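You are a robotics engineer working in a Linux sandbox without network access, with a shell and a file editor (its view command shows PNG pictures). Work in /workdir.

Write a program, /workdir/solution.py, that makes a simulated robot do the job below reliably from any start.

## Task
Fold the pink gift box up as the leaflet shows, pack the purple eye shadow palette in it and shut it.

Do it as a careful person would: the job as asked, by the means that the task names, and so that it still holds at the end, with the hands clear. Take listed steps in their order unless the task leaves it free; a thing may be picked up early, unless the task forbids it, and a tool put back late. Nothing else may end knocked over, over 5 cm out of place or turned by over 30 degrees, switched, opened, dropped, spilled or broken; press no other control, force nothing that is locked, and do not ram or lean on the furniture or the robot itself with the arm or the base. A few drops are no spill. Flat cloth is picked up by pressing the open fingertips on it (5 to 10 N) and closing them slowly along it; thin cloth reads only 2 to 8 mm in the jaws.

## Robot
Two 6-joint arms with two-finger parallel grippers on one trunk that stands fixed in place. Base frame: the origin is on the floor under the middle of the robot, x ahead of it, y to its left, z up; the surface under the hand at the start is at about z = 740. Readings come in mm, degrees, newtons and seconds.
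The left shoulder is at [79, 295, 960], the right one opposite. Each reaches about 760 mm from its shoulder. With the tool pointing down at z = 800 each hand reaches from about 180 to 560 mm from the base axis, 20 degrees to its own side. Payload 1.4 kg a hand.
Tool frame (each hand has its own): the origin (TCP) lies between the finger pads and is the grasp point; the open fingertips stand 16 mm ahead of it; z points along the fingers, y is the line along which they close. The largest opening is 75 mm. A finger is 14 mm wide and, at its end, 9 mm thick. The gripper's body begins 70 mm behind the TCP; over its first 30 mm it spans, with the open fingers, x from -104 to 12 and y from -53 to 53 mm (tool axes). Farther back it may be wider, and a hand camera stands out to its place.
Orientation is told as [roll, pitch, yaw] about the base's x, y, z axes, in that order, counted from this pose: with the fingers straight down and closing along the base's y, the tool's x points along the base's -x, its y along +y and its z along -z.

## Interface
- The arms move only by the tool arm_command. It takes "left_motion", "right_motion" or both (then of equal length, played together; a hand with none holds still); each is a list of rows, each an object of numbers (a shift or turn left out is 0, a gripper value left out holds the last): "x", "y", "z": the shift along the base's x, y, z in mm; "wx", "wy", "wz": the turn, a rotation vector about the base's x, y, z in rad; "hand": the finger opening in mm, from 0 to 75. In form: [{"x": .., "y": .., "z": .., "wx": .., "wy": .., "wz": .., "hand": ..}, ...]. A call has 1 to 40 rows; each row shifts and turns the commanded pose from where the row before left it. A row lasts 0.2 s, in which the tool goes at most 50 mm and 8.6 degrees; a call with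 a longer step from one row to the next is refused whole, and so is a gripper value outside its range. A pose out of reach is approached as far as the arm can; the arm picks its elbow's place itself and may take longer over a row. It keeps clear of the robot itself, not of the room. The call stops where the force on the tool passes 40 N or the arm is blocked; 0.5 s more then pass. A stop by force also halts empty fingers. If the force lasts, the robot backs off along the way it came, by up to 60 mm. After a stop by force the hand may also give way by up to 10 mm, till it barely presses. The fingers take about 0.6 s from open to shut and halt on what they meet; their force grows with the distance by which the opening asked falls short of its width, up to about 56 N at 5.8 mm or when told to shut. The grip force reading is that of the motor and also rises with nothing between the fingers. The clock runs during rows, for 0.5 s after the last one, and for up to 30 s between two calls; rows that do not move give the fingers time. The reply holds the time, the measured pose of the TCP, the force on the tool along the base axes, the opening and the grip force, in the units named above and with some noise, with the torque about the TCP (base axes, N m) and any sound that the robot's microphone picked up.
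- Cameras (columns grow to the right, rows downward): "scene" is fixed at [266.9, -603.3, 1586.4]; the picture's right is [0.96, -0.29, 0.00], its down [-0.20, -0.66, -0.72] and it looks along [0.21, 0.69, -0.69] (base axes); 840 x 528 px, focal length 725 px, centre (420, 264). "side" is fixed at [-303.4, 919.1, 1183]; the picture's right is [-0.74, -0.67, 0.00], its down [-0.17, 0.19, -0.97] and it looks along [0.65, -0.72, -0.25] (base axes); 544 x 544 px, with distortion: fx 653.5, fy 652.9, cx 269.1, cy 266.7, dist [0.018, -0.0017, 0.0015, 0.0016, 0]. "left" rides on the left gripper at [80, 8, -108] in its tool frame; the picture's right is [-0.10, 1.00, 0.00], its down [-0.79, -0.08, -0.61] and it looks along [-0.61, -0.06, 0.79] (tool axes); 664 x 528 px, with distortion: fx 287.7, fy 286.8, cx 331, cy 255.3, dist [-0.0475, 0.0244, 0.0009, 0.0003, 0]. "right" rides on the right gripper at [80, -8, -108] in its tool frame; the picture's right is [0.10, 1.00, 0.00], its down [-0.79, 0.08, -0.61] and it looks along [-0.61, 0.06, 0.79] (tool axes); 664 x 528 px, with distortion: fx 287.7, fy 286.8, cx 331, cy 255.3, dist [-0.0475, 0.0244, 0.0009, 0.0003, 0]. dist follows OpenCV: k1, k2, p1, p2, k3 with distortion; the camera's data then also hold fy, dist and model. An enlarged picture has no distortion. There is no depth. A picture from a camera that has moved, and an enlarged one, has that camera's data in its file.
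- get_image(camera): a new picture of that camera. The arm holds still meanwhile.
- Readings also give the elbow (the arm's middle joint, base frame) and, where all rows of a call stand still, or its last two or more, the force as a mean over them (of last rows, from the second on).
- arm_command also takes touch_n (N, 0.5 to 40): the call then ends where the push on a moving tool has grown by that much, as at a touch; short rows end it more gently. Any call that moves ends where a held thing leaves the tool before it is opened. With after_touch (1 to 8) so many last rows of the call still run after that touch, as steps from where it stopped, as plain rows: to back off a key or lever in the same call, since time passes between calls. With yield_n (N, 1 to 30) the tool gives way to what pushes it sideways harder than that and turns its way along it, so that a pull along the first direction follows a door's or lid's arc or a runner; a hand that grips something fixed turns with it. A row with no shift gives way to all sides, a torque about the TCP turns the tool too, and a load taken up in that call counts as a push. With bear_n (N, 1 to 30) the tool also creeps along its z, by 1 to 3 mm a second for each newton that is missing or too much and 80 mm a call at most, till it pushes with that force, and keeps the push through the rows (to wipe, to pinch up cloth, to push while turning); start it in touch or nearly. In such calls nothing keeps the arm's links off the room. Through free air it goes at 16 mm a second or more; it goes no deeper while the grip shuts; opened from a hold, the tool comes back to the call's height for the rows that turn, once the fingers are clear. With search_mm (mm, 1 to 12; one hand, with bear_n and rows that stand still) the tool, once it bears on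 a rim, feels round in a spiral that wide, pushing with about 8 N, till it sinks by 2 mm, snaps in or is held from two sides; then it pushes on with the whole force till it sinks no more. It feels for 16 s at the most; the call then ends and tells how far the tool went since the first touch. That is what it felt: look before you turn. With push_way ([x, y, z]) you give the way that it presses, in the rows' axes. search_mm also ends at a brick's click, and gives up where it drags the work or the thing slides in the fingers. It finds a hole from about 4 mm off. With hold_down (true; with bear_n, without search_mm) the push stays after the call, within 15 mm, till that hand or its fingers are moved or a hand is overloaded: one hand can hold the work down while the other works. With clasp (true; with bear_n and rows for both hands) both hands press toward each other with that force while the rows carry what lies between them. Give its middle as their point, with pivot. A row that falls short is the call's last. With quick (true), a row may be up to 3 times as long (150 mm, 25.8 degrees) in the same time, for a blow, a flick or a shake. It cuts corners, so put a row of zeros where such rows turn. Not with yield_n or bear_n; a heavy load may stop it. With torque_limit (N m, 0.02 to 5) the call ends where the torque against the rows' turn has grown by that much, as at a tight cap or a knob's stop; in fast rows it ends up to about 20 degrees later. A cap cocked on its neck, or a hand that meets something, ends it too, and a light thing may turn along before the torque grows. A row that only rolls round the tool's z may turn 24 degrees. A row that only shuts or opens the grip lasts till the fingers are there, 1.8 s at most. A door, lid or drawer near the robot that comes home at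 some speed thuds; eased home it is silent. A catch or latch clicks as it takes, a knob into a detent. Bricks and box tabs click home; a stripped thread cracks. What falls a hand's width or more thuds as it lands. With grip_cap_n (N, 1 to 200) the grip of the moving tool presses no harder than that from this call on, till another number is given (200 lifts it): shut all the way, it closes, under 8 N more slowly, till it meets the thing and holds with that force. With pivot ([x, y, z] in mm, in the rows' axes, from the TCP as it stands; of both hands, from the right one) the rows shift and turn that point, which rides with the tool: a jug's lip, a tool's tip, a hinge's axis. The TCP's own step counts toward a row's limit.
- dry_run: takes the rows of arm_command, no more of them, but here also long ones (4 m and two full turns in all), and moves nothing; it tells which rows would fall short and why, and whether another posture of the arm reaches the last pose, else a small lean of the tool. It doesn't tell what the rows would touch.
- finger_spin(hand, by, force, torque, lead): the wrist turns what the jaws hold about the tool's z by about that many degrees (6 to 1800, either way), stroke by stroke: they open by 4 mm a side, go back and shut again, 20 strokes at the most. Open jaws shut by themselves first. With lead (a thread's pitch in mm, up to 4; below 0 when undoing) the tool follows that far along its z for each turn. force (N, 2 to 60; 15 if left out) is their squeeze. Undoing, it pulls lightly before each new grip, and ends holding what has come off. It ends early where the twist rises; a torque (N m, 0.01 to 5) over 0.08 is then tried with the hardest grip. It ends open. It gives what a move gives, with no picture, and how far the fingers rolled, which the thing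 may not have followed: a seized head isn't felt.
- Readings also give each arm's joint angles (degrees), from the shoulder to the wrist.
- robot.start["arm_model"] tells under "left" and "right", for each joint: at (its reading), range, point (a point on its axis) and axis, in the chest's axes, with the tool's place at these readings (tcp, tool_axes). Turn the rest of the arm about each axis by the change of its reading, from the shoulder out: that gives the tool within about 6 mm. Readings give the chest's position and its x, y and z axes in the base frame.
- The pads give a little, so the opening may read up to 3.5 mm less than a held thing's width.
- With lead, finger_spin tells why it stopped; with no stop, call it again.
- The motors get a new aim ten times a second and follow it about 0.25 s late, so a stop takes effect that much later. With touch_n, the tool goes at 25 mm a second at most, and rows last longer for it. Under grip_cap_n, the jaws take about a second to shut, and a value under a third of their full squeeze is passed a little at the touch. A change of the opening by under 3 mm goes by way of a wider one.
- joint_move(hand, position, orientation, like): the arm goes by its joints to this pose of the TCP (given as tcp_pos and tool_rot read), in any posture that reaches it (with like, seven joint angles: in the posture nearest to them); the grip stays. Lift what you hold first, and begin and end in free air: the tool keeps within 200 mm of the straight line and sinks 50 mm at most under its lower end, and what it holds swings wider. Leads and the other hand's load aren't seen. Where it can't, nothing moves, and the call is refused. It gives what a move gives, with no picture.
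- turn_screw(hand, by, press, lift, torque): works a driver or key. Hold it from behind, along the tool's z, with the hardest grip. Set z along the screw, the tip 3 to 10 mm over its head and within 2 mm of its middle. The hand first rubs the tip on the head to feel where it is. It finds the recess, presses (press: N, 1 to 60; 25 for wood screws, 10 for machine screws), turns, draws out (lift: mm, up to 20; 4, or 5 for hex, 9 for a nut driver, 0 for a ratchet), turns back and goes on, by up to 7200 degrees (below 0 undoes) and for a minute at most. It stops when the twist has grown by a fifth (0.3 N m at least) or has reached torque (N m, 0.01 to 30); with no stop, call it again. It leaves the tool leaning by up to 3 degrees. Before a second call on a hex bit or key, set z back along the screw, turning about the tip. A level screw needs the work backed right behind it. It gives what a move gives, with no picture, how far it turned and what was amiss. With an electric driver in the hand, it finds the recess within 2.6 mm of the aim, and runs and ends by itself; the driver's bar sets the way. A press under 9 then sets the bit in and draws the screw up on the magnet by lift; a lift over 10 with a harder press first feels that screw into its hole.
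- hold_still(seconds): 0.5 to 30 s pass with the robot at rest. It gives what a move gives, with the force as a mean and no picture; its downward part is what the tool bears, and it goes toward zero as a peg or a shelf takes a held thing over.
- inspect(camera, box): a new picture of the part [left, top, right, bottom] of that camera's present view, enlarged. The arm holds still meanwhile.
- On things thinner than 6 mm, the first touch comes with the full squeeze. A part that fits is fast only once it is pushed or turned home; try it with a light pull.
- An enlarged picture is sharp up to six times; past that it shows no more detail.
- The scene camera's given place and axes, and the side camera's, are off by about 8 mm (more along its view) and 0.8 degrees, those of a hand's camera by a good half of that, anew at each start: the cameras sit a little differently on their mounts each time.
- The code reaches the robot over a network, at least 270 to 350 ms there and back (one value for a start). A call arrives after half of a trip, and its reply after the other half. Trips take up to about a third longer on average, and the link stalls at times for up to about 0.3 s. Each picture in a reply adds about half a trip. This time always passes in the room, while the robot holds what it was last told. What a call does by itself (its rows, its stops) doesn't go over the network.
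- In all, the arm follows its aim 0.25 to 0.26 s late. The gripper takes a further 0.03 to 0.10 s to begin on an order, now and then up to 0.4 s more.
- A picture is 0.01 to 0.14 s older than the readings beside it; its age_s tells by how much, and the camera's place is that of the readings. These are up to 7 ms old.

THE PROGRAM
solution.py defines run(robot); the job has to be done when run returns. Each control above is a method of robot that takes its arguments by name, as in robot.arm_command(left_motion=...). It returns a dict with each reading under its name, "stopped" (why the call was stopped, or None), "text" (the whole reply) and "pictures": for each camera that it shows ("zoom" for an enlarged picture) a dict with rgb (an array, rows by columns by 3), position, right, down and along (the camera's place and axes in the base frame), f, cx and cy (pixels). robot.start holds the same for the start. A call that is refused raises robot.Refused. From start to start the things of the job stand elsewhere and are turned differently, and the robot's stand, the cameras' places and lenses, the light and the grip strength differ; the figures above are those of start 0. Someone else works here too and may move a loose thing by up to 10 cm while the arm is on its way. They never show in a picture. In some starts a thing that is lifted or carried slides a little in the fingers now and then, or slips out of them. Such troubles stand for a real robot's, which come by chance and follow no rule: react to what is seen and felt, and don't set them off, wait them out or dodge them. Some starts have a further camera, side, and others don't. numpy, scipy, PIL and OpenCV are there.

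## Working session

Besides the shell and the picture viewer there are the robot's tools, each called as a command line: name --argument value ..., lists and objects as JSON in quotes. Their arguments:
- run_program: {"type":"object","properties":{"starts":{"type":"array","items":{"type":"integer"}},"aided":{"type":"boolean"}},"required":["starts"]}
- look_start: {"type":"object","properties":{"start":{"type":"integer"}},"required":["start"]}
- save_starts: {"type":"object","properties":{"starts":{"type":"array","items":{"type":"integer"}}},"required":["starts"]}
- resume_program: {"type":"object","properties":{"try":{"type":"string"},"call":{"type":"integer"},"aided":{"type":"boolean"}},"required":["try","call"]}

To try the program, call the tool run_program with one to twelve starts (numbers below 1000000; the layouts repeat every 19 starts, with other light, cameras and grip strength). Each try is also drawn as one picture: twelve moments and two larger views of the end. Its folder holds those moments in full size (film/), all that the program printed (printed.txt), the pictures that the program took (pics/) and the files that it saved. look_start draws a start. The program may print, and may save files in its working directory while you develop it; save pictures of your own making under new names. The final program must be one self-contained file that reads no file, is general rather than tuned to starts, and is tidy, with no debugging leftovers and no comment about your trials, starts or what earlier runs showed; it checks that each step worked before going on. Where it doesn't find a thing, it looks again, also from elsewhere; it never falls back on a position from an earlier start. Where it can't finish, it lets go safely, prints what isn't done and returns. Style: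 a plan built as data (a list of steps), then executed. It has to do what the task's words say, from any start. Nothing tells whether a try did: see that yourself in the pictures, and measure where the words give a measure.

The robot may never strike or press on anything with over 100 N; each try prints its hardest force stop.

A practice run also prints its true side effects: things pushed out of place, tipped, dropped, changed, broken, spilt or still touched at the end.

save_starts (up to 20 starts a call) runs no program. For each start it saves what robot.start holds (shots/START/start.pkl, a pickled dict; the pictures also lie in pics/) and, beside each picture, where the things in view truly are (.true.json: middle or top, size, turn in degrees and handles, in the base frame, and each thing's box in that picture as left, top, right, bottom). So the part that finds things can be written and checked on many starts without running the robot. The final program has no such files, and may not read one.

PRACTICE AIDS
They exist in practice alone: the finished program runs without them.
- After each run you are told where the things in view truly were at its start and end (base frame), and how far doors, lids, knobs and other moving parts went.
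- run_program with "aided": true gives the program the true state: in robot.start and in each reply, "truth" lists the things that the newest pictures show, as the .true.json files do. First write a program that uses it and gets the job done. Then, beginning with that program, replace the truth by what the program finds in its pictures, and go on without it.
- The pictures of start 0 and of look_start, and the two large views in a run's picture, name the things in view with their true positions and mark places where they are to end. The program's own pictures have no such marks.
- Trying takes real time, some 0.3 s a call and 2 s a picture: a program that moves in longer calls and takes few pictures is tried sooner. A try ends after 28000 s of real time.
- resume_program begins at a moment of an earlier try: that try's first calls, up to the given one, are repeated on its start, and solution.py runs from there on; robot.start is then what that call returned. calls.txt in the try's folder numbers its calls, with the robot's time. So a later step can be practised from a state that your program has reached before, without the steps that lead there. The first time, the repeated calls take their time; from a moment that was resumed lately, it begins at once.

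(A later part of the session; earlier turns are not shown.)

```bash
cd /workdir; cat core.py
```

```text
import numpy as np, cv2, pickle, time
from scipy.spatial.transform import Rotation

HANDS = ("left", "right")
TABLE = 740.0


def vec(*a):
    return np.array(a, float)


def sind(deg):
    return np.sin(np.radians(deg))


def cosd(deg):
    return np.cos(np.radians(deg))


def wrap(deg):
    return (deg + 180) % 360 - 180


def shift(x=0.0, y=0.0, z=0.0):
    T = np.eye(4)
    T[:3, 3] = x, y, z
    return T


def _turn(i, j, deg):
    T = np.eye(4)
    c, s = np.cos(np.radians(deg)), np.sin(np.radians(deg))
    T[i, i], T[i, j], T[j, i], T[j, j] = c, -s, s, c
    return T


def rx(deg):
    return _turn(1, 2, deg)


def ry(deg):
    return _turn(2, 0, deg)


def rz(deg):
    return _turn(0, 1, deg)


def twist(x):
    """Pose from a shift (mm) and a rotation vector (degrees)."""
    T = shift(*x[:3])
    T[:3, :3] = cv2.Rodrigues(np.radians(np.array(x[3:6], float)))[0]
    return T


def untwist(T):
    return np.r_[T[:3, 3], np.degrees(Rotation.from_matrix(T[:3, :3]).as_rotvec())]


def inv(T):
    I = np.eye(4)
    I[:3, :3] = T[:3, :3].T
    I[:3, 3] = -T[:3, :3].T @ T[:3, 3]
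    return I


def apply(T, P):
    return np.asarray(P, float) @ T[:3, :3].T + T[:3, 3]


def gap(A, B):
    """Shift and turn, in the common outer frame, that lead from pose A to pose B."""
    return np.r_[B[:3, 3] - A[:3, 3], untwist(B @ inv(A))[3:]]


def blend(A, B, u):
    d = gap(A, B) * u
    T = twist(np.r_[0, 0, 0, d[3:]]) @ A
    T[:3, 3] = A[:3, 3] + d[:3]
    return T


def flat(p):
    """Pose on the table from (x, y, heading)."""
    return shift(p[0], p[1], TABLE) @ rz(p[2])


def heading(v):
    return np.degrees(np.arctan2(v[1], v[0]))


DOWN = ry(180)
TIP = shift(z=16)
LINKS = (20.0, 264.0, 252.2, 74.0)
ELBOW_BEND = 13.76
WRIST_TO_TIP = shift(44, 0, 166.3) @ TIP
Q_LOW, Q_HIGH = vec(-148, -88, 18, -88, -88, -118), vec(148, 118, 175, 88, 88, 118)
HAND_BALLS = np.array([(-44, 0, -140, 72), (-26, 0, -70, 50)])
STAND = (170, 895)
STIFFNESS = np.radians(vec(80, 80, 80, 10, 10, 10))
STICTION = vec(0.1, 0.3, 0.2, 0.2, 0.15, 0.15)
CAL_MEAN = np.r_[np.zeros(18), 0.05, 0.05, 0.15, 0.5, 0.5, 0.5, 0]
CAL_SPREAD = np.r_[2, 2, 2, 4, 3, 4, 4, 4, 4, .5, .5, .5, 10, 10, 5, 1, 1, .5, .01, .08, .1, .2, .2, .01, 3]


class Arm:
    def __init__(self, hand, start):
        self.hand, self.sign = hand, (-1 if hand == "left" else 1)
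        self.root = shift(60, -300 * self.sign, 960)
        self.cal = CAL_MEAN.copy()
        along, right = vec(-0.609, 0.06 * self.sign, 0.791), vec(0.0975 * self.sign, 0.995, 0)
        along /= np.linalg.norm(along)
        right -= along * (right @ along)
        right /= np.linalg.norm(right)
        self.mount = shift(80, -8 * self.sign, -124)
        self.mount[:3, :3] = np.array([right, np.cross(along, right), along]).T
        self.read(start)
        self.aim_q = self.q.copy()
        self.bias = np.zeros(6)
        self.drag = np.zeros(6)
        self.goal, self.push = self.pose(), np.zeros(6)
        self.opening, self.lost = self.width, False

    def read(self, reply):
        h, j = self.hand, reply[self.hand + "_joint angles"]
        self.q = vec(self.sign * j[0], j[1], j[3], j[4], self.sign * (j[5] - 90), self.sign * j[6])
        r = reply[h + "_tool_rot"]
        q = self.solve(shift(*reply[h + "_tcp_pos"]) @ rz(r[2]) @ ry(r[1]) @ rx(r[0]) @ DOWN @ TIP)
        if q is not None and np.abs(q - self.q).max() < 0.5:
            self.q = (self.q + q) / 2
        self.width = reply[h + "_grip_width"]

    def resync(self):
        self.aim_q, self.drag = self.q.copy(), np.zeros(6)
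        self.goal, self.push, self.opening, self.lost = self.pose(), np.zeros(6), -9, True

    def chain(self, q):
        steps = (rz(q[0]), shift(LINKS[0]) @ ry(q[1]), shift(z=LINKS[1]) @ ry(q[2] - ELBOW_BEND),
                 shift(z=LINKS[2]) @ ry(q[3] + ELBOW_BEND), shift(z=LINKS[3]) @ rx(q[4]), rz(q[5]), WRIST_TO_TIP)
        frames = [self.root]
        for step in steps:
            frames.append(frames[-1] @ step)
        return np.array(frames[1:])

    def solve(self, T):
        w = (inv(self.root) @ T @ inv(WRIST_TO_TIP))[:3, 3]
        bearing = heading(w)
        M = (rz(-bearing) @ T)[:3, :3]
        pitch = np.arctan2(M[0, 2], M[2, 2]) % (2 * np.pi)
        r, z = np.hypot(w[0], w[1]) - LINKS[0] - LINKS[3] * np.sin(pitch), w[2] - LINKS[3] * np.cos(pitch)
        c = (r * r + z * z - LINKS[1] ** 2 - LINKS[2] ** 2) / (2 * LINKS[1] * LINKS[2])
        if abs(c) > 1:
            return None
        elbow = np.arccos(c)
        shoulder = np.arctan2(r, z) - np.arctan2(LINKS[2] * np.sin(elbow), LINKS[1] + LINKS[2] * c)
        q = np.degrees(vec(0, shoulder, elbow, pitch - shoulder - elbow, -np.arcsin(M[1, 2]), np.arctan2(M[1, 0], M[1, 1])))
        return q + vec(bearing, 0, ELBOW_BEND, -ELBOW_BEND, 0, 0)

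    def levers(self, q):
        """Joint torques (N m) for each newton at the fingertips, and those of the arm's weight."""
        C = self.chain(q)
        P, axes = C[:, :3, 3], C[np.arange(6), :3, [2, 1, 1, 1, 0, 2]]
        centres = np.array([(P[1] + P[2]) / 2, (P[2] + P[3]) / 2, (P[3] + P[4]) / 2, P[4], P[4] + 70 * axes[5]])
        weights = -9.81 * np.triu(np.ones((6, 6)))[:, 1:] * vec(1.2, 1.0, 0.45, 0.4, 0.6)
        arm = (weights[:, :, None] * (centres[None] - P[:6, None])).sum(1)
        return np.c_[np.cross(axes, P[6] - P[:6]), axes] / 1000, (axes[:, 0] * arm[:, 1] - axes[:, 1] * arm[:, 0]) / 1000

    def _slip(self, cal):
        return self.root @ twist(cal[12:18]) @ inv(self.root)

    def true_pose(self, q, torque, cal=None):
        cal = self.cal if cal is None else cal
        return self._slip(cal) @ self.chain(q + cal[:6] + cal[18:24] * torque)[6] @ shift(z=cal[24])

    def pose(self):
        return self.true_pose(self.q, self.strain())

    def strain(self):
        return self.levers(self.q)[1] - self.load()

    def load(self):
        """Joint torques with which the arm pushes on things."""
        lag = self.aim_q - self.bias - self.q
        return (lag - np.clip(lag, -STICTION, STICTION)) * STIFFNESS

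    def camera(self, cal=None):
        cal = self.cal if cal is None else cal
        return shift(z=-cal[24]) @ self.mount @ twist(cal[6:12])

    def plan(self, T, push):
        """Motor angles at which the fingertips truly are at T, and the aim that makes them push so."""
        q = self.solve(inv(self._slip(self.cal)) @ T @ shift(z=-self.cal[24]))
        if q is None:
            return None, None
        J, weight = self.levers(q)
        q = q - self.cal[:6] - self.cal[18:24] * (weight - J @ push)
        return q, q + J @ push / STIFFNESS

    def margin(self, T, push=np.zeros(6)):
        q = self.plan(T, push)[1]
        if q is None:
            return -99
        x, _, z = apply(T, HAND_BALLS[:, :3]).T
        room = np.hypot(np.maximum(x - STAND[0], 0), np.maximum(z - STAND[1], 0)) - HAND_BALLS[:, 3]
        x, _, z = apply(T, self.mount[:3, 3])
        return min((q - Q_LOW).min(), (Q_HIGH - q).min(), room.min() + 4, max(x - 160, z - 960))

    def row(self, before, after):
        d = gap(self.chain(before)[6] @ inv(TIP), self.chain(after)[6] @ inv(TIP))
        return dict(zip(("x", "y", "z", "wx", "wy", "wz"), map(float, np.r_[d[:3], np.radians(d[3:])])))

    def force(self):
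        """Push of the fingertips, from how far the joints lag behind their aim."""
        J = self.levers(self.q)[0][:, :3]
        w = 1 / (STICTION * STIFFNESS + 0.03)
        return np.linalg.lstsq(J * w[:, None], (self.aim_q - self.bias - self.q) * STIFFNESS * w, rcond=None)[0]

    def wrench(self):
        return np.linalg.solve(self.levers(self.q)[0], (self.aim_q - self.bias - self.q) * STIFFNESS)


class Trouble(Exception):
    pass


class Way:
    """A way point of the fingertips."""
    def __init__(self, T, push=(0, 0, 0), opening=None, speed=60, at=None, moment=(0, 0, 0), time=0):
        lever = np.zeros(3) if at is None else at - T[:3, 3]
        self.push = np.array(push, float) if len(push) == 6 else np.r_[push, np.cross(lever, push) + moment]
        self.T, self.opening, self.speed, self.time = T, opening, speed, time


class Body:
    def __init__(self, robot):
        self.robot = robot
        self.arms = {h: Arm(h, robot.start) for h in HANDS}
        self.reply = robot.start
        self.clicks = 0

    def take(self, reply):
        self.reply = reply
        self.clicks += str(reply.get("heard")).count("click")
        for arm in self.arms.values():
            arm.read(reply)

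    def _track(self, arm, ways):
        out, T, push, opening = [], arm.goal, arm.push, None
        for way in ways:
            d = gap(T, way.T)
            n = int(np.ceil(max(1, np.linalg.norm(d[:3]) / (0.2 * way.speed), np.linalg.norm(d[3:]) / min(7, 0.07 * way.speed),
                                np.linalg.norm((way.push - push)[:3]) / 2.5, way.time / 0.2) - 1e-6))
            for u in np.arange(1, n + 1) / n:
                width = way.opening if opening is None or way.opening is None else opening + u * (way.opening - opening)
                out.append((blend(T, way.T, u), push + u * (way.push - push), width))
            T, push, opening = way.T, way.push, way.opening
        return out

    def _rows(self, arm, track):
        rows, states = [], []
        last_q, aim, drag, opening = arm.plan(arm.goal, arm.push)[0], arm.aim_q, arm.drag, arm.opening
        for T, push, width in track:
            q, want = arm.plan(T, push)
            if q is None or (want < Q_LOW - 2).any() or (want > Q_HIGH - 1).any():
                raise Trouble("the %s arm cannot reach %s" % (arm.hand, T[:3, 3].round()))
            drag = np.clip(drag + (q - last_q), -STICTION, STICTION)
            want = want + drag + arm.bias
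            row = arm.row(aim, want)
            if width is not None and (abs(width - opening) >= 3 or (width in (0, 75) and width != opening)):
                row["hand"] = opening = float(np.clip(width, 0, 75))
            rows.append(row)
            states.append((T, push, opening, want, drag))
            last_q, aim = q, want
        return rows, states

    def move(self, cap=None, **ways):
        options = {} if cap is None else {"grip_cap_n": cap}
        tracks = {h: self._track(self.arms[h], w) for h, w in ways.items()}
        n = max(map(len, tracks.values()))
        plans = {h: self._rows(self.arms[h], t + t[-1:] * (n - len(t))) for h, t in tracks.items()}
        for i in range(0, n, 40):
            self.take(self.robot.arm_command(**{h + "_motion": rows[i:i + 40] for h, (rows, _) in plans.items()}, **options))
            for h, (_, states) in plans.items():
                arm = self.arms[h]
                arm.goal, arm.push, arm.opening, arm.aim_q, arm.drag = states[min(i + 40, n) - 1]
            if self.reply["stopped"] or "short" in self.reply["text"]:
                for h in plans:
                    self.arms[h].resync()
                return False
        return True

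    def allows(self, hand, ways):
        """Whether the arm can pass these way points without meeting the robot itself."""
        arm = self.arms[hand]
        aims = [arm.aim_q] + [arm.plan(way.T, way.push)[1] for way in ways]
        if any(q is None for q in aims):
            return False
        return "short" not in self.robot.dry_run(**{hand + "_motion": list(map(arm.row, aims, aims[1:]))[:40]})["text"]

    def wait(self, seconds):
        self.take(self.robot.hold_still(seconds=seconds))

    def free(self, cap=None, **ways):
        """A move that ends in free air, where the readings show what the motors aim at."""
        done = self.move(cap, **ways)
        for h in ways:
            arm = self.arms[h]
            if done and arm.lost:
                arm.aim_q, arm.lost = arm.q + arm.drag + arm.bias, False
                arm.goal = arm.pose()
        return done

    def settle(self, hand, within=1.0, tries=3):
        """In free air: bring the fingertips to their goal in spite of the joints' friction."""
        arm = self.arms[hand]
        for _ in range(tries):
            if np.linalg.norm(gap(arm.pose(), arm.goal)[:3]) < within:
                break
            miss = arm.plan(arm.goal, arm.push)[0] - arm.q
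            keep, arm.bias = arm.bias, arm.bias + miss
            self.move(**{hand: [Way(arm.goal, arm.push)]})
            arm.bias = keep
```

```bash
cd /workdir; cat skills.py
```

```text
from see import *
OTHER={'left':'right','right':'left'}
FLAPS={'sideR':((76.5,0),0,43),'sideL':((-76.5,0),180,43),'wingR':((72,163),0,35),'wingL':((-72,163),180,35),'flap':((0,202.5),90,34.2),'inner':((0,-103),-90,44),'front':((0,-56.6),-90,48),'back':((0,56.6),90,146)}
way=lambda a:vec(cosd(a),0,sind(a))
def stance(p,plates,lean=(0,0)):
    """Fingertips at p, their wide edge toward a heading, the hand leaning by a vector of degrees."""
    return twist(np.r_[p,-lean[1],lean[0],0])@rz(plates)@DOWN
REST={'left':shift(340,290,975)@rz(-80)@ry(-8)@DOWN,'right':shift(320,-200,960)@rz(78)@ry(-26)@DOWN}
class Worker:
    def __init__(s,body,eyes): s.body,s.eyes,s.arms=body,eyes,body.arms
    def show(s,*a): pass
    def go(s,hand,*ways,cap=None): return s.body.move(cap,**{hand:list(ways)})
    def fly(s,hand,*ways,cap=None): return s.body.free(cap,**{hand:list(ways)})
    def both(s,cap=None,**ways):
        if not s.body.move(cap,**ways): raise Trouble('a move was stopped')
    def hinge(s,name):
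        (x,y),turn,_=FLAPS[name]
        return s.eyes.base()@shift(x,y,CARD/2)@rz(turn)
    def grip_side(s,hand,poses,options=(90,-90)):
        arm=s.arms[hand]
        return max((rz(g)@DOWN for g in options),key=lambda G:min(arm.margin(T@G) for T in poses))
    def route(s,hand,T,opening=None):
        """Up, over (turning the wrist the way its range allows) and down to T."""
        arm=s.arms[hand]; a,b=arm.goal,T; Z=np.zeros(6); height=815 if s.eyes.angle('back')<10 else 900
        near=np.linalg.norm(gap(a,b)[:2])<25 and np.linalg.norm(gap(a,b)[3:])<40
        def top(P):
            for pull in np.arange(0,.3,.02):
                U=shift(*(arm.root[:2,3]-P[:2,3])*pull,max(0,height-P[2,3]))@P
                for out in(0,20,40,60):
                    if arm.margin(shift(out)@U)>1: return shift(out)@U
            raise Trouble('no way for the %s arm'%hand)
        ways=[]
        if not near:
            a,b=top(a),top(b); qa,qb=arm.plan(a,Z)[0],arm.plan(b,Z)[0]
            ways=[Way(a,speed=150)]
            n=int(np.abs(qb-qa).max()//15)+1
            for u in np.arange(1,n+1)/n:
                q=qa+u*(qb-qa); ways.append(Way(top(arm.true_pose(q,arm.levers(q)[1])),opening=opening,speed=200))
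        return ways+[Way(T,opening=opening,speed=120)]
    def travel(s,hand,T,opening=None):
        if not s.fly(hand,*s.route(hand,T,opening)): raise Trouble('the %s arm was stopped on its way'%hand)
    def rest(s):
        for h in sorted(HANDS,key=lambda h:-s.arms[h].goal[2,3]):
            if np.abs(gap(s.arms[h].goal,REST[h])).max()>.5: s.travel(h,REST[h],75)
    def look(s,*moved): s.rest(); s.eyes.look(*moved)
    def let_go(s):
        """Ease off, open the fingers and draw both hands back."""
        for h,arm in s.arms.items():
            T=arm.pose()
            if T[2,3]>900: continue
            s.go(h,Way(T,speed=100),Way(T,opening=min(75,arm.width+22),time=.6),cap=200)
            up=max((T@shift(z=-40),shift(z=40)@T,T@shift(z=-20)),key=lambda U:min(2,arm.margin(U)))
            s.fly(h,Way(up))
    def drag(s,P=8):
        """Press the flat blank with closed fingertips and slide it to the middle of the workplace."""
        B=s.eyes.base(); d=np.r_[CENTRE-apply(B,MIDDLE)[:2],0]
        def options():
            for hand,arm in s.arms.items():
                for y in(0,78,150,-78):
                    p=apply(B,(0,y,CARD)); out=heading(p-arm.root[:3,3])
                    for lean in(0,12,24):
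                        T=shift(*p)@rz(out)@ry(-lean)@DOWN
                        yield min(20,*[arm.margin(shift(*u*d+(0,0,z))@T) for u in(0,1) for z in(-15,60)])-lean/4-abs(y-40)/20,hand,T
        _,hand,T=max(options(),key=lambda o:o[0]); arm=s.arms[hand]; before=s.eyes.box
        s.travel(hand,shift(z=45)@T,0)
        if s.eyes.find_blank(('scene',)) and np.linalg.norm((s.eyes.box-before)[:2])>25: return
        for _ in range(2):
            s.both(**{hand:[Way(T),Way(T,(0,0,-P))]}); T[2,3]=arm.pose()[2,3]
        s.show('press',hand,B)
        pull=.45*P*d/np.linalg.norm(d)-(0,0,P)
        s.go(hand,Way(T,pull),Way(shift(*d)@T,pull)); s.show('dragged',hand,B); T=arm.pose()
        s.go(hand,Way(T,speed=100)); s.fly(hand,Way(shift(z=40)@T,speed=100))
    def survey(s,n=8):
        """Look at the flat blank from many postures, to learn where the hands truly are."""
        pick=np.random.RandomState(1); s.eyes.shots,s.eyes.touches=[],[]
        for hand,middle in(('left',(365,130)),('right',(365,50))):
            arm=s.arms[hand]; poses=[]
            while len(poses)<n:
                T=shift(*middle+pick.uniform(-70,70,2),pick.uniform(790,850))@rx(pick.uniform(-30,30))@ry(pick.uniform(-25,10))@rz(pick.uniform(-130,130))@DOWN
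                camera=T@arm.mount; seen=camera[:2,3]-camera[:2,2]*(camera[2,3]-TABLE)/camera[2,2]*.6
                if arm.margin(T)>10 and camera[2,3]>850 and camera[0,3]>230 and np.linalg.norm(seen-CENTRE)<130: poses.append(T)
            for T in sorted(poses,key=lambda T:arm.solve(T)[5]):
                s.travel(hand,T,75); s.eyes.survey(hand)
            s.rest()
        s.eyes.calibrate(); s.rest()
        for hand in HANDS: s.eyes.survey(hand,CROP[hand])
        for hand in HANDS: s.touch(hand); s.rest()
        return s.eyes.calibrate()
    def touch(s,hand):
        """Feel the height of the flat blank, lightly and then hard."""
        arm=s.arms[hand]; p=apply(s.eyes.base(),MIDDLE)+(10,-55,CARD)
        T=shift(*p)@rz(heading(p-arm.root[:3,3]))@ry(-12)@DOWN
        s.travel(hand,shift(z=15)@T,0); s.both(**{hand:[Way(T,speed=40)]})
        for P in(6,12,22):
            s.both(**{hand:[Way(T,(0,0,-P))]}); s.eyes.touches.append((hand,arm.q.copy(),arm.strain())); s.show('holder',hand,s.eyes.base())
        s.go(hand,Way(T,speed=100)); s.fly(hand,Way(shift(z=20)@T,speed=100))
    def prise(s,hand,name,rest,P=22,P0=10,cap=15,fx=3,top=90,speed=50,span0=76,tmax=33,first=38):
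        """One fingertip stands on the card, the other takes the flap's edge and rolls it up."""
        D=FLAPS[name][2]; H=s.hinge(name); arm=s.arms[hand]
        G=s.grip_side(hand,[H@ry(-t) for t in(0,min(42,tmax))])
        span=lambda a,t,w,z=1.5:H@shift(a,0,z)@ry(-t)@shift(8+w/2)@G
        down=lambda p,x=0:H[:3,:3]@vec(x,0,-p); at=lambda x:apply(H,[x,0,1.5])
        edge=D*cosd(rest); a=edge-span0; lift=max(D*sind(rest)-1,0); w0=span0-1
        def hook(a,phi):
            E=vec(D*cosd(phi)+1.5*sind(phi)-a,D*sind(phi)-1.5*cosd(phi)-1.5); d=np.linalg.norm(E)
            t=min(tmax,heading(E)-np.degrees(np.arcsin(lift/d)))
            return t,E@(cosd(t),sind(t))-8
        s.travel(hand,span(a,-3,w0,12+lift),w0)
        s.both(**{hand:[Way(span(a,-3,w0,1),speed=30),Way(span(a,-3,w0,1),down(P0),at=at(a+22))]})
        s.go(hand,Way(span(a,-3,w0),down(P0),opening=0,at=at(a+22)),Way(span(a,-3,edge-8-a),down(P0),at=at(a+22),time=1.2),cap=7)
        least=max(0,round(hook(edge-8-arm.width,top)[1]-8)) if name=='flap' and rest>5 else 0
        for _ in range(2):
            if s.go(hand,Way(span(a,-3,edge-8-a),down(P,-fx),at=at(a+22)),Way(span(a,-3,edge-8-a),down(P,-fx),opening=least,at=at(a+22),time=.4),cap=cap): break
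        s.show('shut',hand,H,name)
        if arm.width<span0-22: raise Trouble('the fingers missed the edge')
        a=edge-8-arm.width
        angles=np.linspace(3,first,4) if rest<5 else np.linspace(rest+3,top,6)
        s.go(hand,*[Way(span(a,*hook(a,phi)),down(P-max(0,phi-50)/10,-fx),at=at(a+2),speed=speed) for phi in angles]); s.show('roll',hand,H,name)
        T=arm.pose()
        s.go(hand,Way(arm.goal,arm.push,opening=75),Way(T,speed=100),cap=200)
        s.fly(hand,Way(shift(z=25)@T,speed=100),Way(span(-25,0,75,55),speed=100))
    def crease(s,hand,name,rest,to,hold=8,a=-50,P=20,tilt=20,spot=26):
        """One fingertip stands on the card while the other draws the half-raised flap over toward it."""
        D=FLAPS[name][2]; H=s.hinge(name); arm=s.arms[hand]; R=H[:3,:3]; a=max(a,D*cosd(rest)-76)
        G=s.grip_side(hand,[H@shift(a+30,0,1.5)@ry(-t) for t in(0,tilt)])
        span=lambda t,w,z=1.5:H@shift(a,0,z)@ry(-t)@shift(8+w/2)@G
        def draw(phi,clear=0,**k):
            t=np.interp(phi,(min(rest,65),min(rest,65)+35),(3,tilt)); foot=-1.5*way(phi+90)-vec(a,0,1.5)
            r=min(D,-(foot@way(t+90))/(way(phi)@way(t+90))); w=min(75,max((foot+x*way(phi))@way(t) for x in(r,D))-8+clear)
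            share=np.interp(phi,(90,160),(0,.25))
            return Way(span(t,w),R@vec(-1,0,-P),opening=round(w),at=apply(H,[a+2+share*(w+6),0,1.5]),**k)
        start=draw(rest,14)
        s.travel(hand,shift(z=D+8)@start.T,start.opening)
        s.both(cap=200,**{hand:[Way(start.T,speed=50),start]})
        s.both(**{hand:[start]+[draw(phi,time=.6) for phi in np.linspace(rest,to,7)]}); s.show('over',hand,H,name)
        s.body.wait(hold); back=.58*to
        s.go(hand,*[draw(phi,time=.4) for phi in np.linspace(to,back,4)[1:]],draw(back,12,time=.4))
        T=draw(back,12).T; s.go(hand,Way(T,speed=100)); s.fly(hand,Way(T@shift(z=-48),speed=100))
    def fold(s,name,to):
        rest=max(0,s.eyes.angle(name))
        if rest<33: s.prise('left',name,rest)
        else: s.crease('left',name,rest,to)
    def hover(s,hand,xy,lean):
        """Closed fingertips come to stand just over a point of the blank."""
        B=s.eyes.base(); arm=s.arms[hand]
        T=max((B@stance((*xy,CARD+1),h,lean) for h in(0,180)),key=arm.margin)
        s.travel(hand,shift(z=10)@T,0); return T
    def shut(s,hand,T,start):
        """Close the fingers gently on a standing piece of card."""
        s.go(hand,Way(T,opening=start),Way(T,opening=9,time=.8),Way(T,opening=0,time=.4),cap=200)
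    def ear_poses(s,B,name,side=87):
        sx,sy=(1 if name[-1]=='R' else -1),(1 if name[0]=='b' else -1)
        H=B@shift(sx*76.5,sy*53.2,CARD/2)@ry(sx*(90-side))
        return lambda psi,g,z=19:H@rz(sy*(90+sx*psi))@shift(52 if g and sy>0 else 42,0,z)@rz(g)@DOWN
    def ear(s,name,to,hold=7):
        """Pinch the ear and turn it in with the wrist, while the other hand holds the blank."""
        hand='left' if name[0]=='b' else 'right'; other=OTHER[hand]; arm=s.arms[hand]; B=s.eyes.base(); pose=s.ear_poses(B,name); rest=s.eyes.angle(name)+2
        out=shift(*B[:3,0]*(1 if name[-1]=='R' else -1)*32*sind(87-s.eyes.angle('side'+name[-1])))
        g=max((0,180),key=lambda g:min(arm.margin(pose(p,g)) for p in np.linspace(rest,to,9)))
        K=s.hover(other,*(((0,-120),(0,-20)) if name[0]=='b' else((25,150),(0,20))))
        s.travel(hand,out@pose(rest,g,58),36); s.body.settle(hand,2)
        s.shut(hand,out@pose(rest,g),36); s.show('pinch',hand,B,name,'side'+name[-1])
        s.both(**{other:[Way(K,speed=40),Way(K,(0,0,-12))],hand:[Way(out@pose(rest,g),time=1.2),Way(pose(rest,g))]+[Way(pose(p,g),speed=100) for p in np.linspace(rest+18,to,9)]}); s.show('bent',hand,B,name,'side'+name[-1]); s.show('holder',other,B)
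        s.body.wait(hold); back=.58*to+3
        s.go(hand,*[Way(pose(p,g),speed=100) for p in np.linspace(to-10,back,5)])
        s.body.free(**{other:[Way(K,speed=100),Way(shift(z=10)@K)],hand:[Way(pose(back,g),opening=26,time=.6),Way(pose(back,g,58),speed=100)]})
    def lift_inner(s):
        s.prise('left','inner',max(0,s.eyes.angle('inner')+s.eyes.angle('top')),span0=73,tmax=27,first=48,top=52,speed=30)
    def shovel(s,hand='right',to=72,hold=5,t=50):
        """One fingertip goes under the lifted inner wall and raises the whole front."""
        H=s.hinge('front'); arm=s.arms[hand]; other=OTHER[hand]; R=H[:3,:3]; curl=s.eyes.angle('inner')+s.eyes.angle('top')
        G=s.grip_side(hand,[H@shift(x,0,z)@ry(t) for x,z in((100,10),(0,70))])
        tip=lambda x,z,**k:Way(H@shift(x,0,z)@ry(t)@shift(-27)@G,**k)
        def arc(a,m,**k):
            g=a+curl+.6*m; p=43.1*way(a)+6.6*way(a+.3*m)+18*way(g)-1.5*way(g+90)
            return tip(p[0],max(p[2],5),push=R@way(a+90+.4*(g-a))*11.6*m/np.interp(g,(35,50,130),(85,67,63)),**k)
        K=s.hover(other,(0,2),(0,25)); P=vec(0,0,-20)
        s.travel(hand,tip(106,14).T,54); s.body.settle(hand,1.5)
        s.both(**{other:[Way(K,speed=40),Way(K,P)],hand:[tip(103,4.6,push=(0,0,-2))]}); s.show('holder',other,s.eyes.base())
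        W=[tip(76,4.6,push=R@vec(-1,0,-1),time=.8)]+[arc(a,min(a,.425*a+7.5),time=.6) for a in np.linspace(8,to,9)]
        s.both(**{hand:W,other:[Way(K,P-w.push[:3]*vec(.4,.4,0),time=w.time) for w in W]}); s.show('up',hand,H,'inner','fearL','fearR')
        s.body.wait(hold); rest=.575*(to-13)
        s.both(**{hand:[arc(a,a-rest,time=.6) for a in np.linspace(to,rest,4)[1:]],other:[Way(K,P,time=1.8)]})
        s.body.free(**{hand:[Way(shift(*R@vec(45,0,8))@arm.goal,speed=100)],other:[Way(K,speed=100),Way(shift(z=10)@K)]})
    def nip(s,hand='right',to=112,hold=5,deep=-1,P=20):
        """Pinch the inner wall together with the narrow top strip, and bend the strip's own crease."""
        H=s.hinge('front'); R=H[:3,:3]; arm=s.arms[hand]; front=s.eyes.angle('front'); d=front+s.eyes.angle('top')+s.eyes.angle('inner')
        G=s.grip_side(hand,[H@shift(35,0,z)@ry(90-d) for d,z in((d,30),(100,15))])@shift(8)
        pin=lambda a,d,r=0:H@shift(*43.1*way(a))@ry(90-d)@shift(z=r-deep)@G
        turn=lambda a,d,p,**k:Way(pin(a,d),R@vec(.1*p,0,-p),moment=-H[:3,1]*20*p,**k)
        to=next((t for t in range(to,90,-2) if arm.margin(pin(12,t),turn(12,t,P).push)>2),90)
        s.travel(hand,pin(front,d,56),32); s.go(hand,Way(pin(front,d,16))); s.body.settle(hand)
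        s.shut(hand,pin(front,d),32); s.show('pinch',hand,H,'inner')
        if arm.width<.7: raise Trouble('the fingers missed the inner wall')
        s.both(**{hand:[turn(front-8,d+6,.6*P)]+[turn(a,t,p,speed=70) for a,t,p in zip((25,15,10,10),np.linspace(d+15,to,4),(.8*P,P,P,.8*P))]}); s.show('bent %d'%to,hand,H,'inner')
        s.body.wait(hold); d=min(front+58,102)
        s.go(hand,Way(pin(front-4,d),(0,0,-1),speed=70),Way(pin(front-4,d),opening=40,time=.6))
        s.fly(hand,Way(pin(front,d,56),speed=100))
    def roll(s,hand='right',spot=26,h=29,wall=85,last=135,lean=4,leave=112):
        """One fingertip backs the front wall, the other curls the inner wall over, and they close on both."""
        H=s.hinge('front'); other=OTHER[hand]; R=H[:3,:3]; N='inner','fearL','fearR','sideL','sideR'; top0=s.eyes.angle('top'); start=top0+s.eyes.angle('inner')
        G=s.grip_side(hand,[H@shift(x,0,z)@ry(t) for x,z,t in((50,40,50),(0,15,0))])
        cross=lambda p,f:p[0]*f[2]-p[2]*f[0]; P=vec(0,0,-20)
        grip=lambda A,t,w:H@shift(*A)@ry(t)@shift(w/2)@G
        def touch(a,curl):
            top=top0+(88-top0)*min(1,max(0,curl-start)/45)
            return 43.1*way(a)+6.6*way(a+top)+spot*way(a+curl)-1.5*way(a+curl+90)
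        def both_tips(A,t,w,fA,fB,time=.5): return Way(grip(A,t,w),np.r_[R@(fA+fB),R@np.cross(way(180-t)*w/2,fA-fB)],opening=round(w),time=time)
        def held(W): s.both(**{hand:W,other:[Way(K,P-w.push[:3]*vec(.4,.4,0),time=w.time) for w in W]}); s.show('curl',hand,H,*N)
        back=lambda x,z:vec(x,0,z)+40*way(128)
        def hold(a,M):
            B=h*way(a)-1.5*way(a+90); A=B+40*way(128); share=np.interp(a,(74,85),(0,.8))
            return both_tips(A,52,40,way(a+start+90)*(1-share)*M/55,vec(-1,0,-.2)*share*M/h,.7)
        def curled(curl):
            A=touch(wall,curl); d=A-h*way(wall)+1.5*way(wall+90); t=max(lean,heading((-d[0],d[2]))); w=(d@way(wall+90))/cosd(t-90+wall)
            fA=way(wall+curl+90)*min(1,(curl-start)/50)*230/spot; n=max(0,190-cross(A,fA))/((A-w*way(180-t))@way(wall))
            return both_tips(A,t,w,fA,n*(way(wall+90)-way(wall)*np.interp(curl,(95,120),(.2,.55))))
        s.travel(hand,grip(back(72,25),52,40),40); s.body.settle(hand,1.5)
        K=s.hover(other,(0,2),(0,25)); s.both(cap=200,**{other:[Way(K,speed=40),Way(K,P)]})
        held([Way(grip(back(44,24),52,40),time=.8),hold(64,70),hold(74,135),hold(wall,190)])
        held([curled(c) for c in np.linspace(start+8,leave,5)])
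        s.go(other,Way(K,speed=100)); s.fly(other,Way(K@shift(z=-50)),Way(shift(*R@vec(-50,0,0))@K@shift(z=-50),speed=150))
        s.go(hand,*[curled(c) for c in np.linspace(leave,last,3)[1:]],Way(H@shift(-12,0,8)@G,(0,0,-5),moment=-H[:3,1]*100,opening=30,time=.8)); s.show('curl',hand,H,*N)
        s.clinch(hand,H,G)
    def clinch(s,hand,H,G,widths=(20,13,9,13,9,13)):
        arm=s.arms[hand]
        for w in widths:
            s.go(hand,Way(H@shift(1.5-max(w,9.6)/2,0,6)@G,opening=w,time=.8))
        s.show('clinch',hand,H,'inner')
        s.go(hand,Way(arm.goal,opening=24,time=1)); s.fly(hand,Way(shift(z=70)@arm.goal))
    def reroll(s,hand='right'):
        """The front stands and its inner wall hangs over the ears: close the fingers on both."""
        H=s.hinge('front'); G=s.grip_side(hand,[H@shift(-20,0,z) for z in(6,80)])
        at=lambda x,z,w,p=0,M=0,**k:Way(H@shift(x,0,z)@G,(0,0,-p),moment=-H[:3,1]*M,opening=w,**k)
        s.travel(hand,at(-11,65,36).T,36); s.body.settle(hand)
        s.both(cap=200,**{hand:[at(-11,30,36),at(-12,22,32,7,100,time=.8),at(-12,8,30,5,100,time=.8)]})
        s.clinch(hand,H,G)
    def crest(s,hand='right',P=23):
        H=s.hinge('front'); G=s.grip_side(hand,[H@shift(0,0,45)]); top=lambda z:H@shift(-5,0,z)@G
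        s.travel(hand,top(60),0); s.body.settle(hand)
        s.go(hand,Way(top(45),speed=40),Way(top(45),(0,0,-P),time=2.4)); s.show('press',hand,H,'inner')
        s.go(hand,Way(top(45),speed=100)); s.fly(hand,Way(top(80)))
    def lid_push(s,hand):
        """Way points of open fingertips on the outside of the lid: the upper one leads, then both lie flat on it."""
        H=s.hinge('back'); R=H[:3,:3]
        G=s.grip_side(hand,[H@shift(x,0,z)@ry(t) for x,z,t in((150,40,45),(20,110,45),(-40,45,0))])
        def push(b,d,r,F=0,drag=0,clear=0,at=None,w=40,**k):
            on=lambda r:H@shift(*42.8*way(b)+r*way(d)-(1.5+clear)*way(d+90))
            return Way(on(r)@ry(min(180-d,45))@shift(8+w/2)@G,R@(way(d+90)-drag*way(d))*F,at=on(at or r)[:3,3],opening=w,**k)
        return H,push
    def raise_lid(s,hand='left',to=55,hold=3,flex=10):
        """Pinch the standing flap and swing the lid with the back wall up by it."""
        H=s.hinge('back'); R=H[:3,:3]; arm=s.arms[hand]; other=OTHER[hand]; N='back','lid','flap','bearL','bearR'; flap=s.eyes.angle('flap')
        at=lambda b,f,r=14:H@ry(-b)@shift(145.9)@ry(90-f)@shift(z=r)
        G=s.grip_side(hand,[at(0,flap),at(to,flap-flex)])
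        swing=lambda b,M,**k:Way(at(b,flap-flex*min(1,b/60))@G,R@way(b+90)*M/146,**k)
        to=next(b for b in range(to,30,-3) if arm.margin(swing(b,200).T,swing(b,200).push)>3)
        s.travel(hand,at(0,flap,55)@G,40); s.shut(hand,at(0,flap)@G,40); s.show('pinch',hand,H,*N)
        K=s.hover(other,(0,0),(0,-26)); s.both(**{other:[Way(K,speed=40),Way(K,(0,0,-14))]})
        s.both(**{hand:[swing(b,200,speed=80) for b in np.linspace(8,to,6)]}); s.show('up %d'%to,hand,H,*N)
        s.body.wait(hold)
        rest=.52*to
        s.both(**{hand:[swing(b,0,speed=80) for b in np.linspace(to,rest,4)[1:]]+[Way(at(rest,flap)@G,opening=40,time=.6)]})
        s.body.free(**{hand:[Way(at(rest,flap,50)@G,speed=100)],other:[Way(K,speed=100),Way(K@shift(z=-50),speed=100)]}); s.show('free',hand,H,*N)
    def stand_back(s,hand='left',hold=8):
        """Push the lid from behind till the back wall stands upright, while the other hand holds the base."""
        H,push=s.lid_push(hand); other=OTHER[hand]; N='back','lid','flap','bearL','bearR'; back,lid=map(s.eyes.angle,N[:2])
        far=lambda b:np.interp(b,(45,85),(92,70)); tip=lambda b,*a,over=0,**k:push(b,b+lid+over,far(b),*a,w=0,**k)
        start=tip(back,clear=15).T
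        s.travel(hand,start@shift(z=-25),0); K=s.hover(other,(0,0),(0,-26))
        s.both(**{other:[Way(K,speed=40),Way(K,(0,0,-14))],hand:[Way(start)]})
        s.both(**{hand:[tip(b,min(220,6*(b-back))/(43+far(b)),.3,time=.6) for b in np.linspace(back,90,7)]+[tip(90,2.5,.3,over=8,time=.6)]}); s.show('upright',hand,H,*N)
        s.body.wait(hold)
        s.both(**{hand:[tip(b,(b-50)/25,time=.6) for b in(80,65,50)]+[tip(50,clear=15)]})
        s.body.free(**{hand:[Way(s.arms[hand].goal@shift(z=-25),speed=100)],other:[Way(K,speed=100),Way(K@shift(z=-50),speed=100)]}); s.show('free',hand,H,*N)
    def close(s,hand='left',r=67,w=50,lean=24,tuck=110,spot=26,up=27,N=10,aim=-12):
        """One hand lowers the lid; the other first stops the box from sliding and then tucks the flap in."""
        H,push=s.lid_push(hand); R=H[:3,:3]; other=OTHER[hand]; names='back','lid','flap'; rb=s.body.robot; back,lid,flap=map(s.eyes.angle,names)
        J=s.grip_side(other,[H@shift(-121,0,5)@ry(-45),H@shift(-110,0,70)@ry(-lean)])
        stop=H@shift(-121,0,4.2)@ry(-45)@J; P=vec(0,0,-14); start=push(back,back+lid,r,clear=15,w=w).T
        lag=lambda h:R.T@gap(s.arms[h].pose(),s.arms[h].goal)[:3]
        slope=lambda:heading(-(R.T@s.arms[hand].pose()[:3,2])[[2,0]])
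        def play(tag,**W):
            s.both(cap=200,**W); s.show(tag,'e=%.1f'%slope(),*[lag(h).round()[::2] for h in(hand,other)],*[(R.T@s.arms[h].force()).round()[::2] for h in(hand,other)],*[rb.T[n]['now'] for n in names])
        def iron(e,N,M,forward,**k): return push(90,180-e,r,N,(sind(e)-forward/N)/cosd(e),at=M/N,w=w,**k)
        def flap_tip(e,f,F,clear=0,spot=spot,**k):
            d=180-e; p=42.8*way(90)+103.1*way(d)+spot*way(d+f)-(1.5+clear)*way(d+f+90)
            return Way(H@shift(*p)@ry(-lean)@shift(-8)@J,R@way(aim)*F,**k)
        s.travel(other,shift(*R@vec(-6,0,10))@stop,0); s.body.settle(other); s.travel(hand,start@shift(z=-35),w)
        s.both(**{other:[Way(stop,speed=40),Way(stop,P)],hand:[Way(start)]})
        W=[push(b,b+lid,r,min(200,4.5*(b-back))/(43+r),.45,w=w,time=.7) for b in np.linspace(back,90,4)[1:]]
        play('lower',**{hand:W+[iron(e,n,M,f,time=.9) for e,n,M,f in((min(76,82-lid),3.8,255,3.3),(min(60,70-lid),3.6,240,2.3),(45,4,225,1.8),(35,6,220,2),(up,N,220,2.2))]})
        s.go(other,Way(stop,speed=100)); s.fly(other,Way(shift(*R@vec(-20,0,30))@stop,speed=100),flap_tip(up,flap,0,12,speed=120)); s.body.settle(other)
        need=lambda f:4.2*(f-flap)/spot; angles=np.linspace(flap,tuck,4); F=need(tuck)
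        play('tuck',**{other:[flap_tip(up,f,need(f),time=.7) for f in angles],hand:[iron(up,N,170,2.2+.5*need(f),time=.7) for f in angles]})
        for _ in range(3):
            if lag(other)[0]<1.5: break
            F+=min(2.5,.5*lag(other)[0]); play('more',**{other:[flap_tip(up,tuck,F,time=.6)],hand:[iron(up,N,170,2.2+.5*F,time=.6)]})
        for extra in(.5,2.5,4.5):
            play('sink',**{other:[flap_tip(e,tuck,F+extra,spot=p,time=.8) for e,p in((22,spot),(17,spot-5))],hand:[iron(e,N,240,2.2+.5*F,time=.8) for e in(21,14.5)]})
            if slope()<17: break
        else: raise Trouble('the flap did not go in')
        play('in',**{other:[flap_tip(17,tuck-8,0,spot=spot-8,time=.8),flap_tip(17,tuck-8,0,15,spot=spot-25,time=.6)],hand:[iron(12,N,330,2,time=.8),iron(9,N,380,1.5,time=.6)]})
        play('home',**{hand:[iron(3,12,550,1,time=.8),iron(0,16,850,0,time=.8)]})
        s.body.wait(10); s.show('held',hand,H,*names)
        s.go(hand,push(90,180,r,w=w,speed=100)); s.fly(hand,push(90,180,r,w=w,clear=45)); s.show('free',hand,H,*names)
    def repose(s,goal):
        """Pinch a standing side and slide the box toward a pose, as far as one wrist can."""
        now=s.eyes.box; turn=wrap(goal[2]-now[2]); a,b=(apply(flat(p),MIDDLE) for p in(now,goal)); best=(0,)
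        moves=[shift(*a+u*(b-a))@rz(u*turn)@shift(*-a) for u in np.linspace(0,1,21)]
        for name in('sideL','sideR'):
            rest=s.eyes.angle(name)
            if rest<50: continue
            for hand,arm in s.arms.items():
                for g in(90,-90):
                    G=s.hinge(name)@ry(90-rest)@shift(z=24)@rz(g)@DOWN; path=[]
                    if arm.margin(G@shift(z=-40))<4: continue
                    for T in(shift(z=3)@M@G for M in moves):
                        if min(arm.margin(T),arm.margin(T@shift(z=-40)))<4 or path and abs(arm.solve(T)[5]-arm.solve(path[-1])[5])>60: break
                        path.append(T)
                    score=len(path)+min(map(arm.margin,path),default=0)/100
                    if score>best[0]: best=score,hand,G,path
        if best[0]<3: raise Trouble('no hand can move the box')
        _,hand,G,path=best
        s.travel(hand,G@shift(z=-35),40); s.shut(hand,G,40)
        if s.arms[hand].width<.7: raise Trouble('the fingers missed the side')
        T=shift(z=-3)@path[-1]
        s.both(**{hand:[Way(T,speed=100) for T in path]}); s.body.settle(hand,2)
        s.go(hand,Way(T,time=.4),Way(T,opening=40,time=.6)); s.fly(hand,Way(T@shift(z=-40),speed=100))
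        M=moves[len(path)-1]@flat(now); s.eyes.box=vec(M[0,3],M[1,3],heading(M[:2,0]))
    def palette_grips(s,place):
        """Ways for the right hand to hold a palette that lies so, the most upright first."""
        arm=s.arms['right']; P=flat(place)
        for lean in(0,10,-10,20,-18,30):
            for g in(0,180):
                G=rz(g)@shift(z=4+abs(lean)/8)@ry(-lean)@DOWN
                if min(arm.margin(shift(z=z)@P@G) for z in(0,50))>4: yield lean,G
    def carry(s,goal,floor=0,opening=66):
        """Pick the palette up across its width and lay it down elsewhere."""
        hand='right'; arm=s.arms[hand]; src=flat(s.eyes.palette)
        pairs=[(G,flat(goal)@shift(z=floor)@rz(k)) for _,G in s.palette_grips(s.eyes.palette) for k in(0,180)]
        G,dst=next(((G,D) for G,D in pairs if min(arm.margin(shift(z=z)@D@G) for z in(0,60))>3),(None,None))
        if G is None: raise Trouble('the palette is out of reach')
        s.travel(hand,shift(z=35)@src@G,75); s.body.settle(hand); s.both(cap=25,**{hand:[Way(src@G),Way(src@G,opening=0,time=1)]}); s.show('grip',hand,src)
        if not 48<arm.width<58: raise Trouble('the fingers missed the palette')
        s.travel(hand,shift(z=55)@dst@G); s.body.settle(hand); s.go(hand,Way(dst@G,speed=40),Way(dst@G,opening=opening,time=.8),cap=200)
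        s.fly(hand,Way(shift(z=60)@dst@G,speed=80)); s.eyes.palette=goal
```

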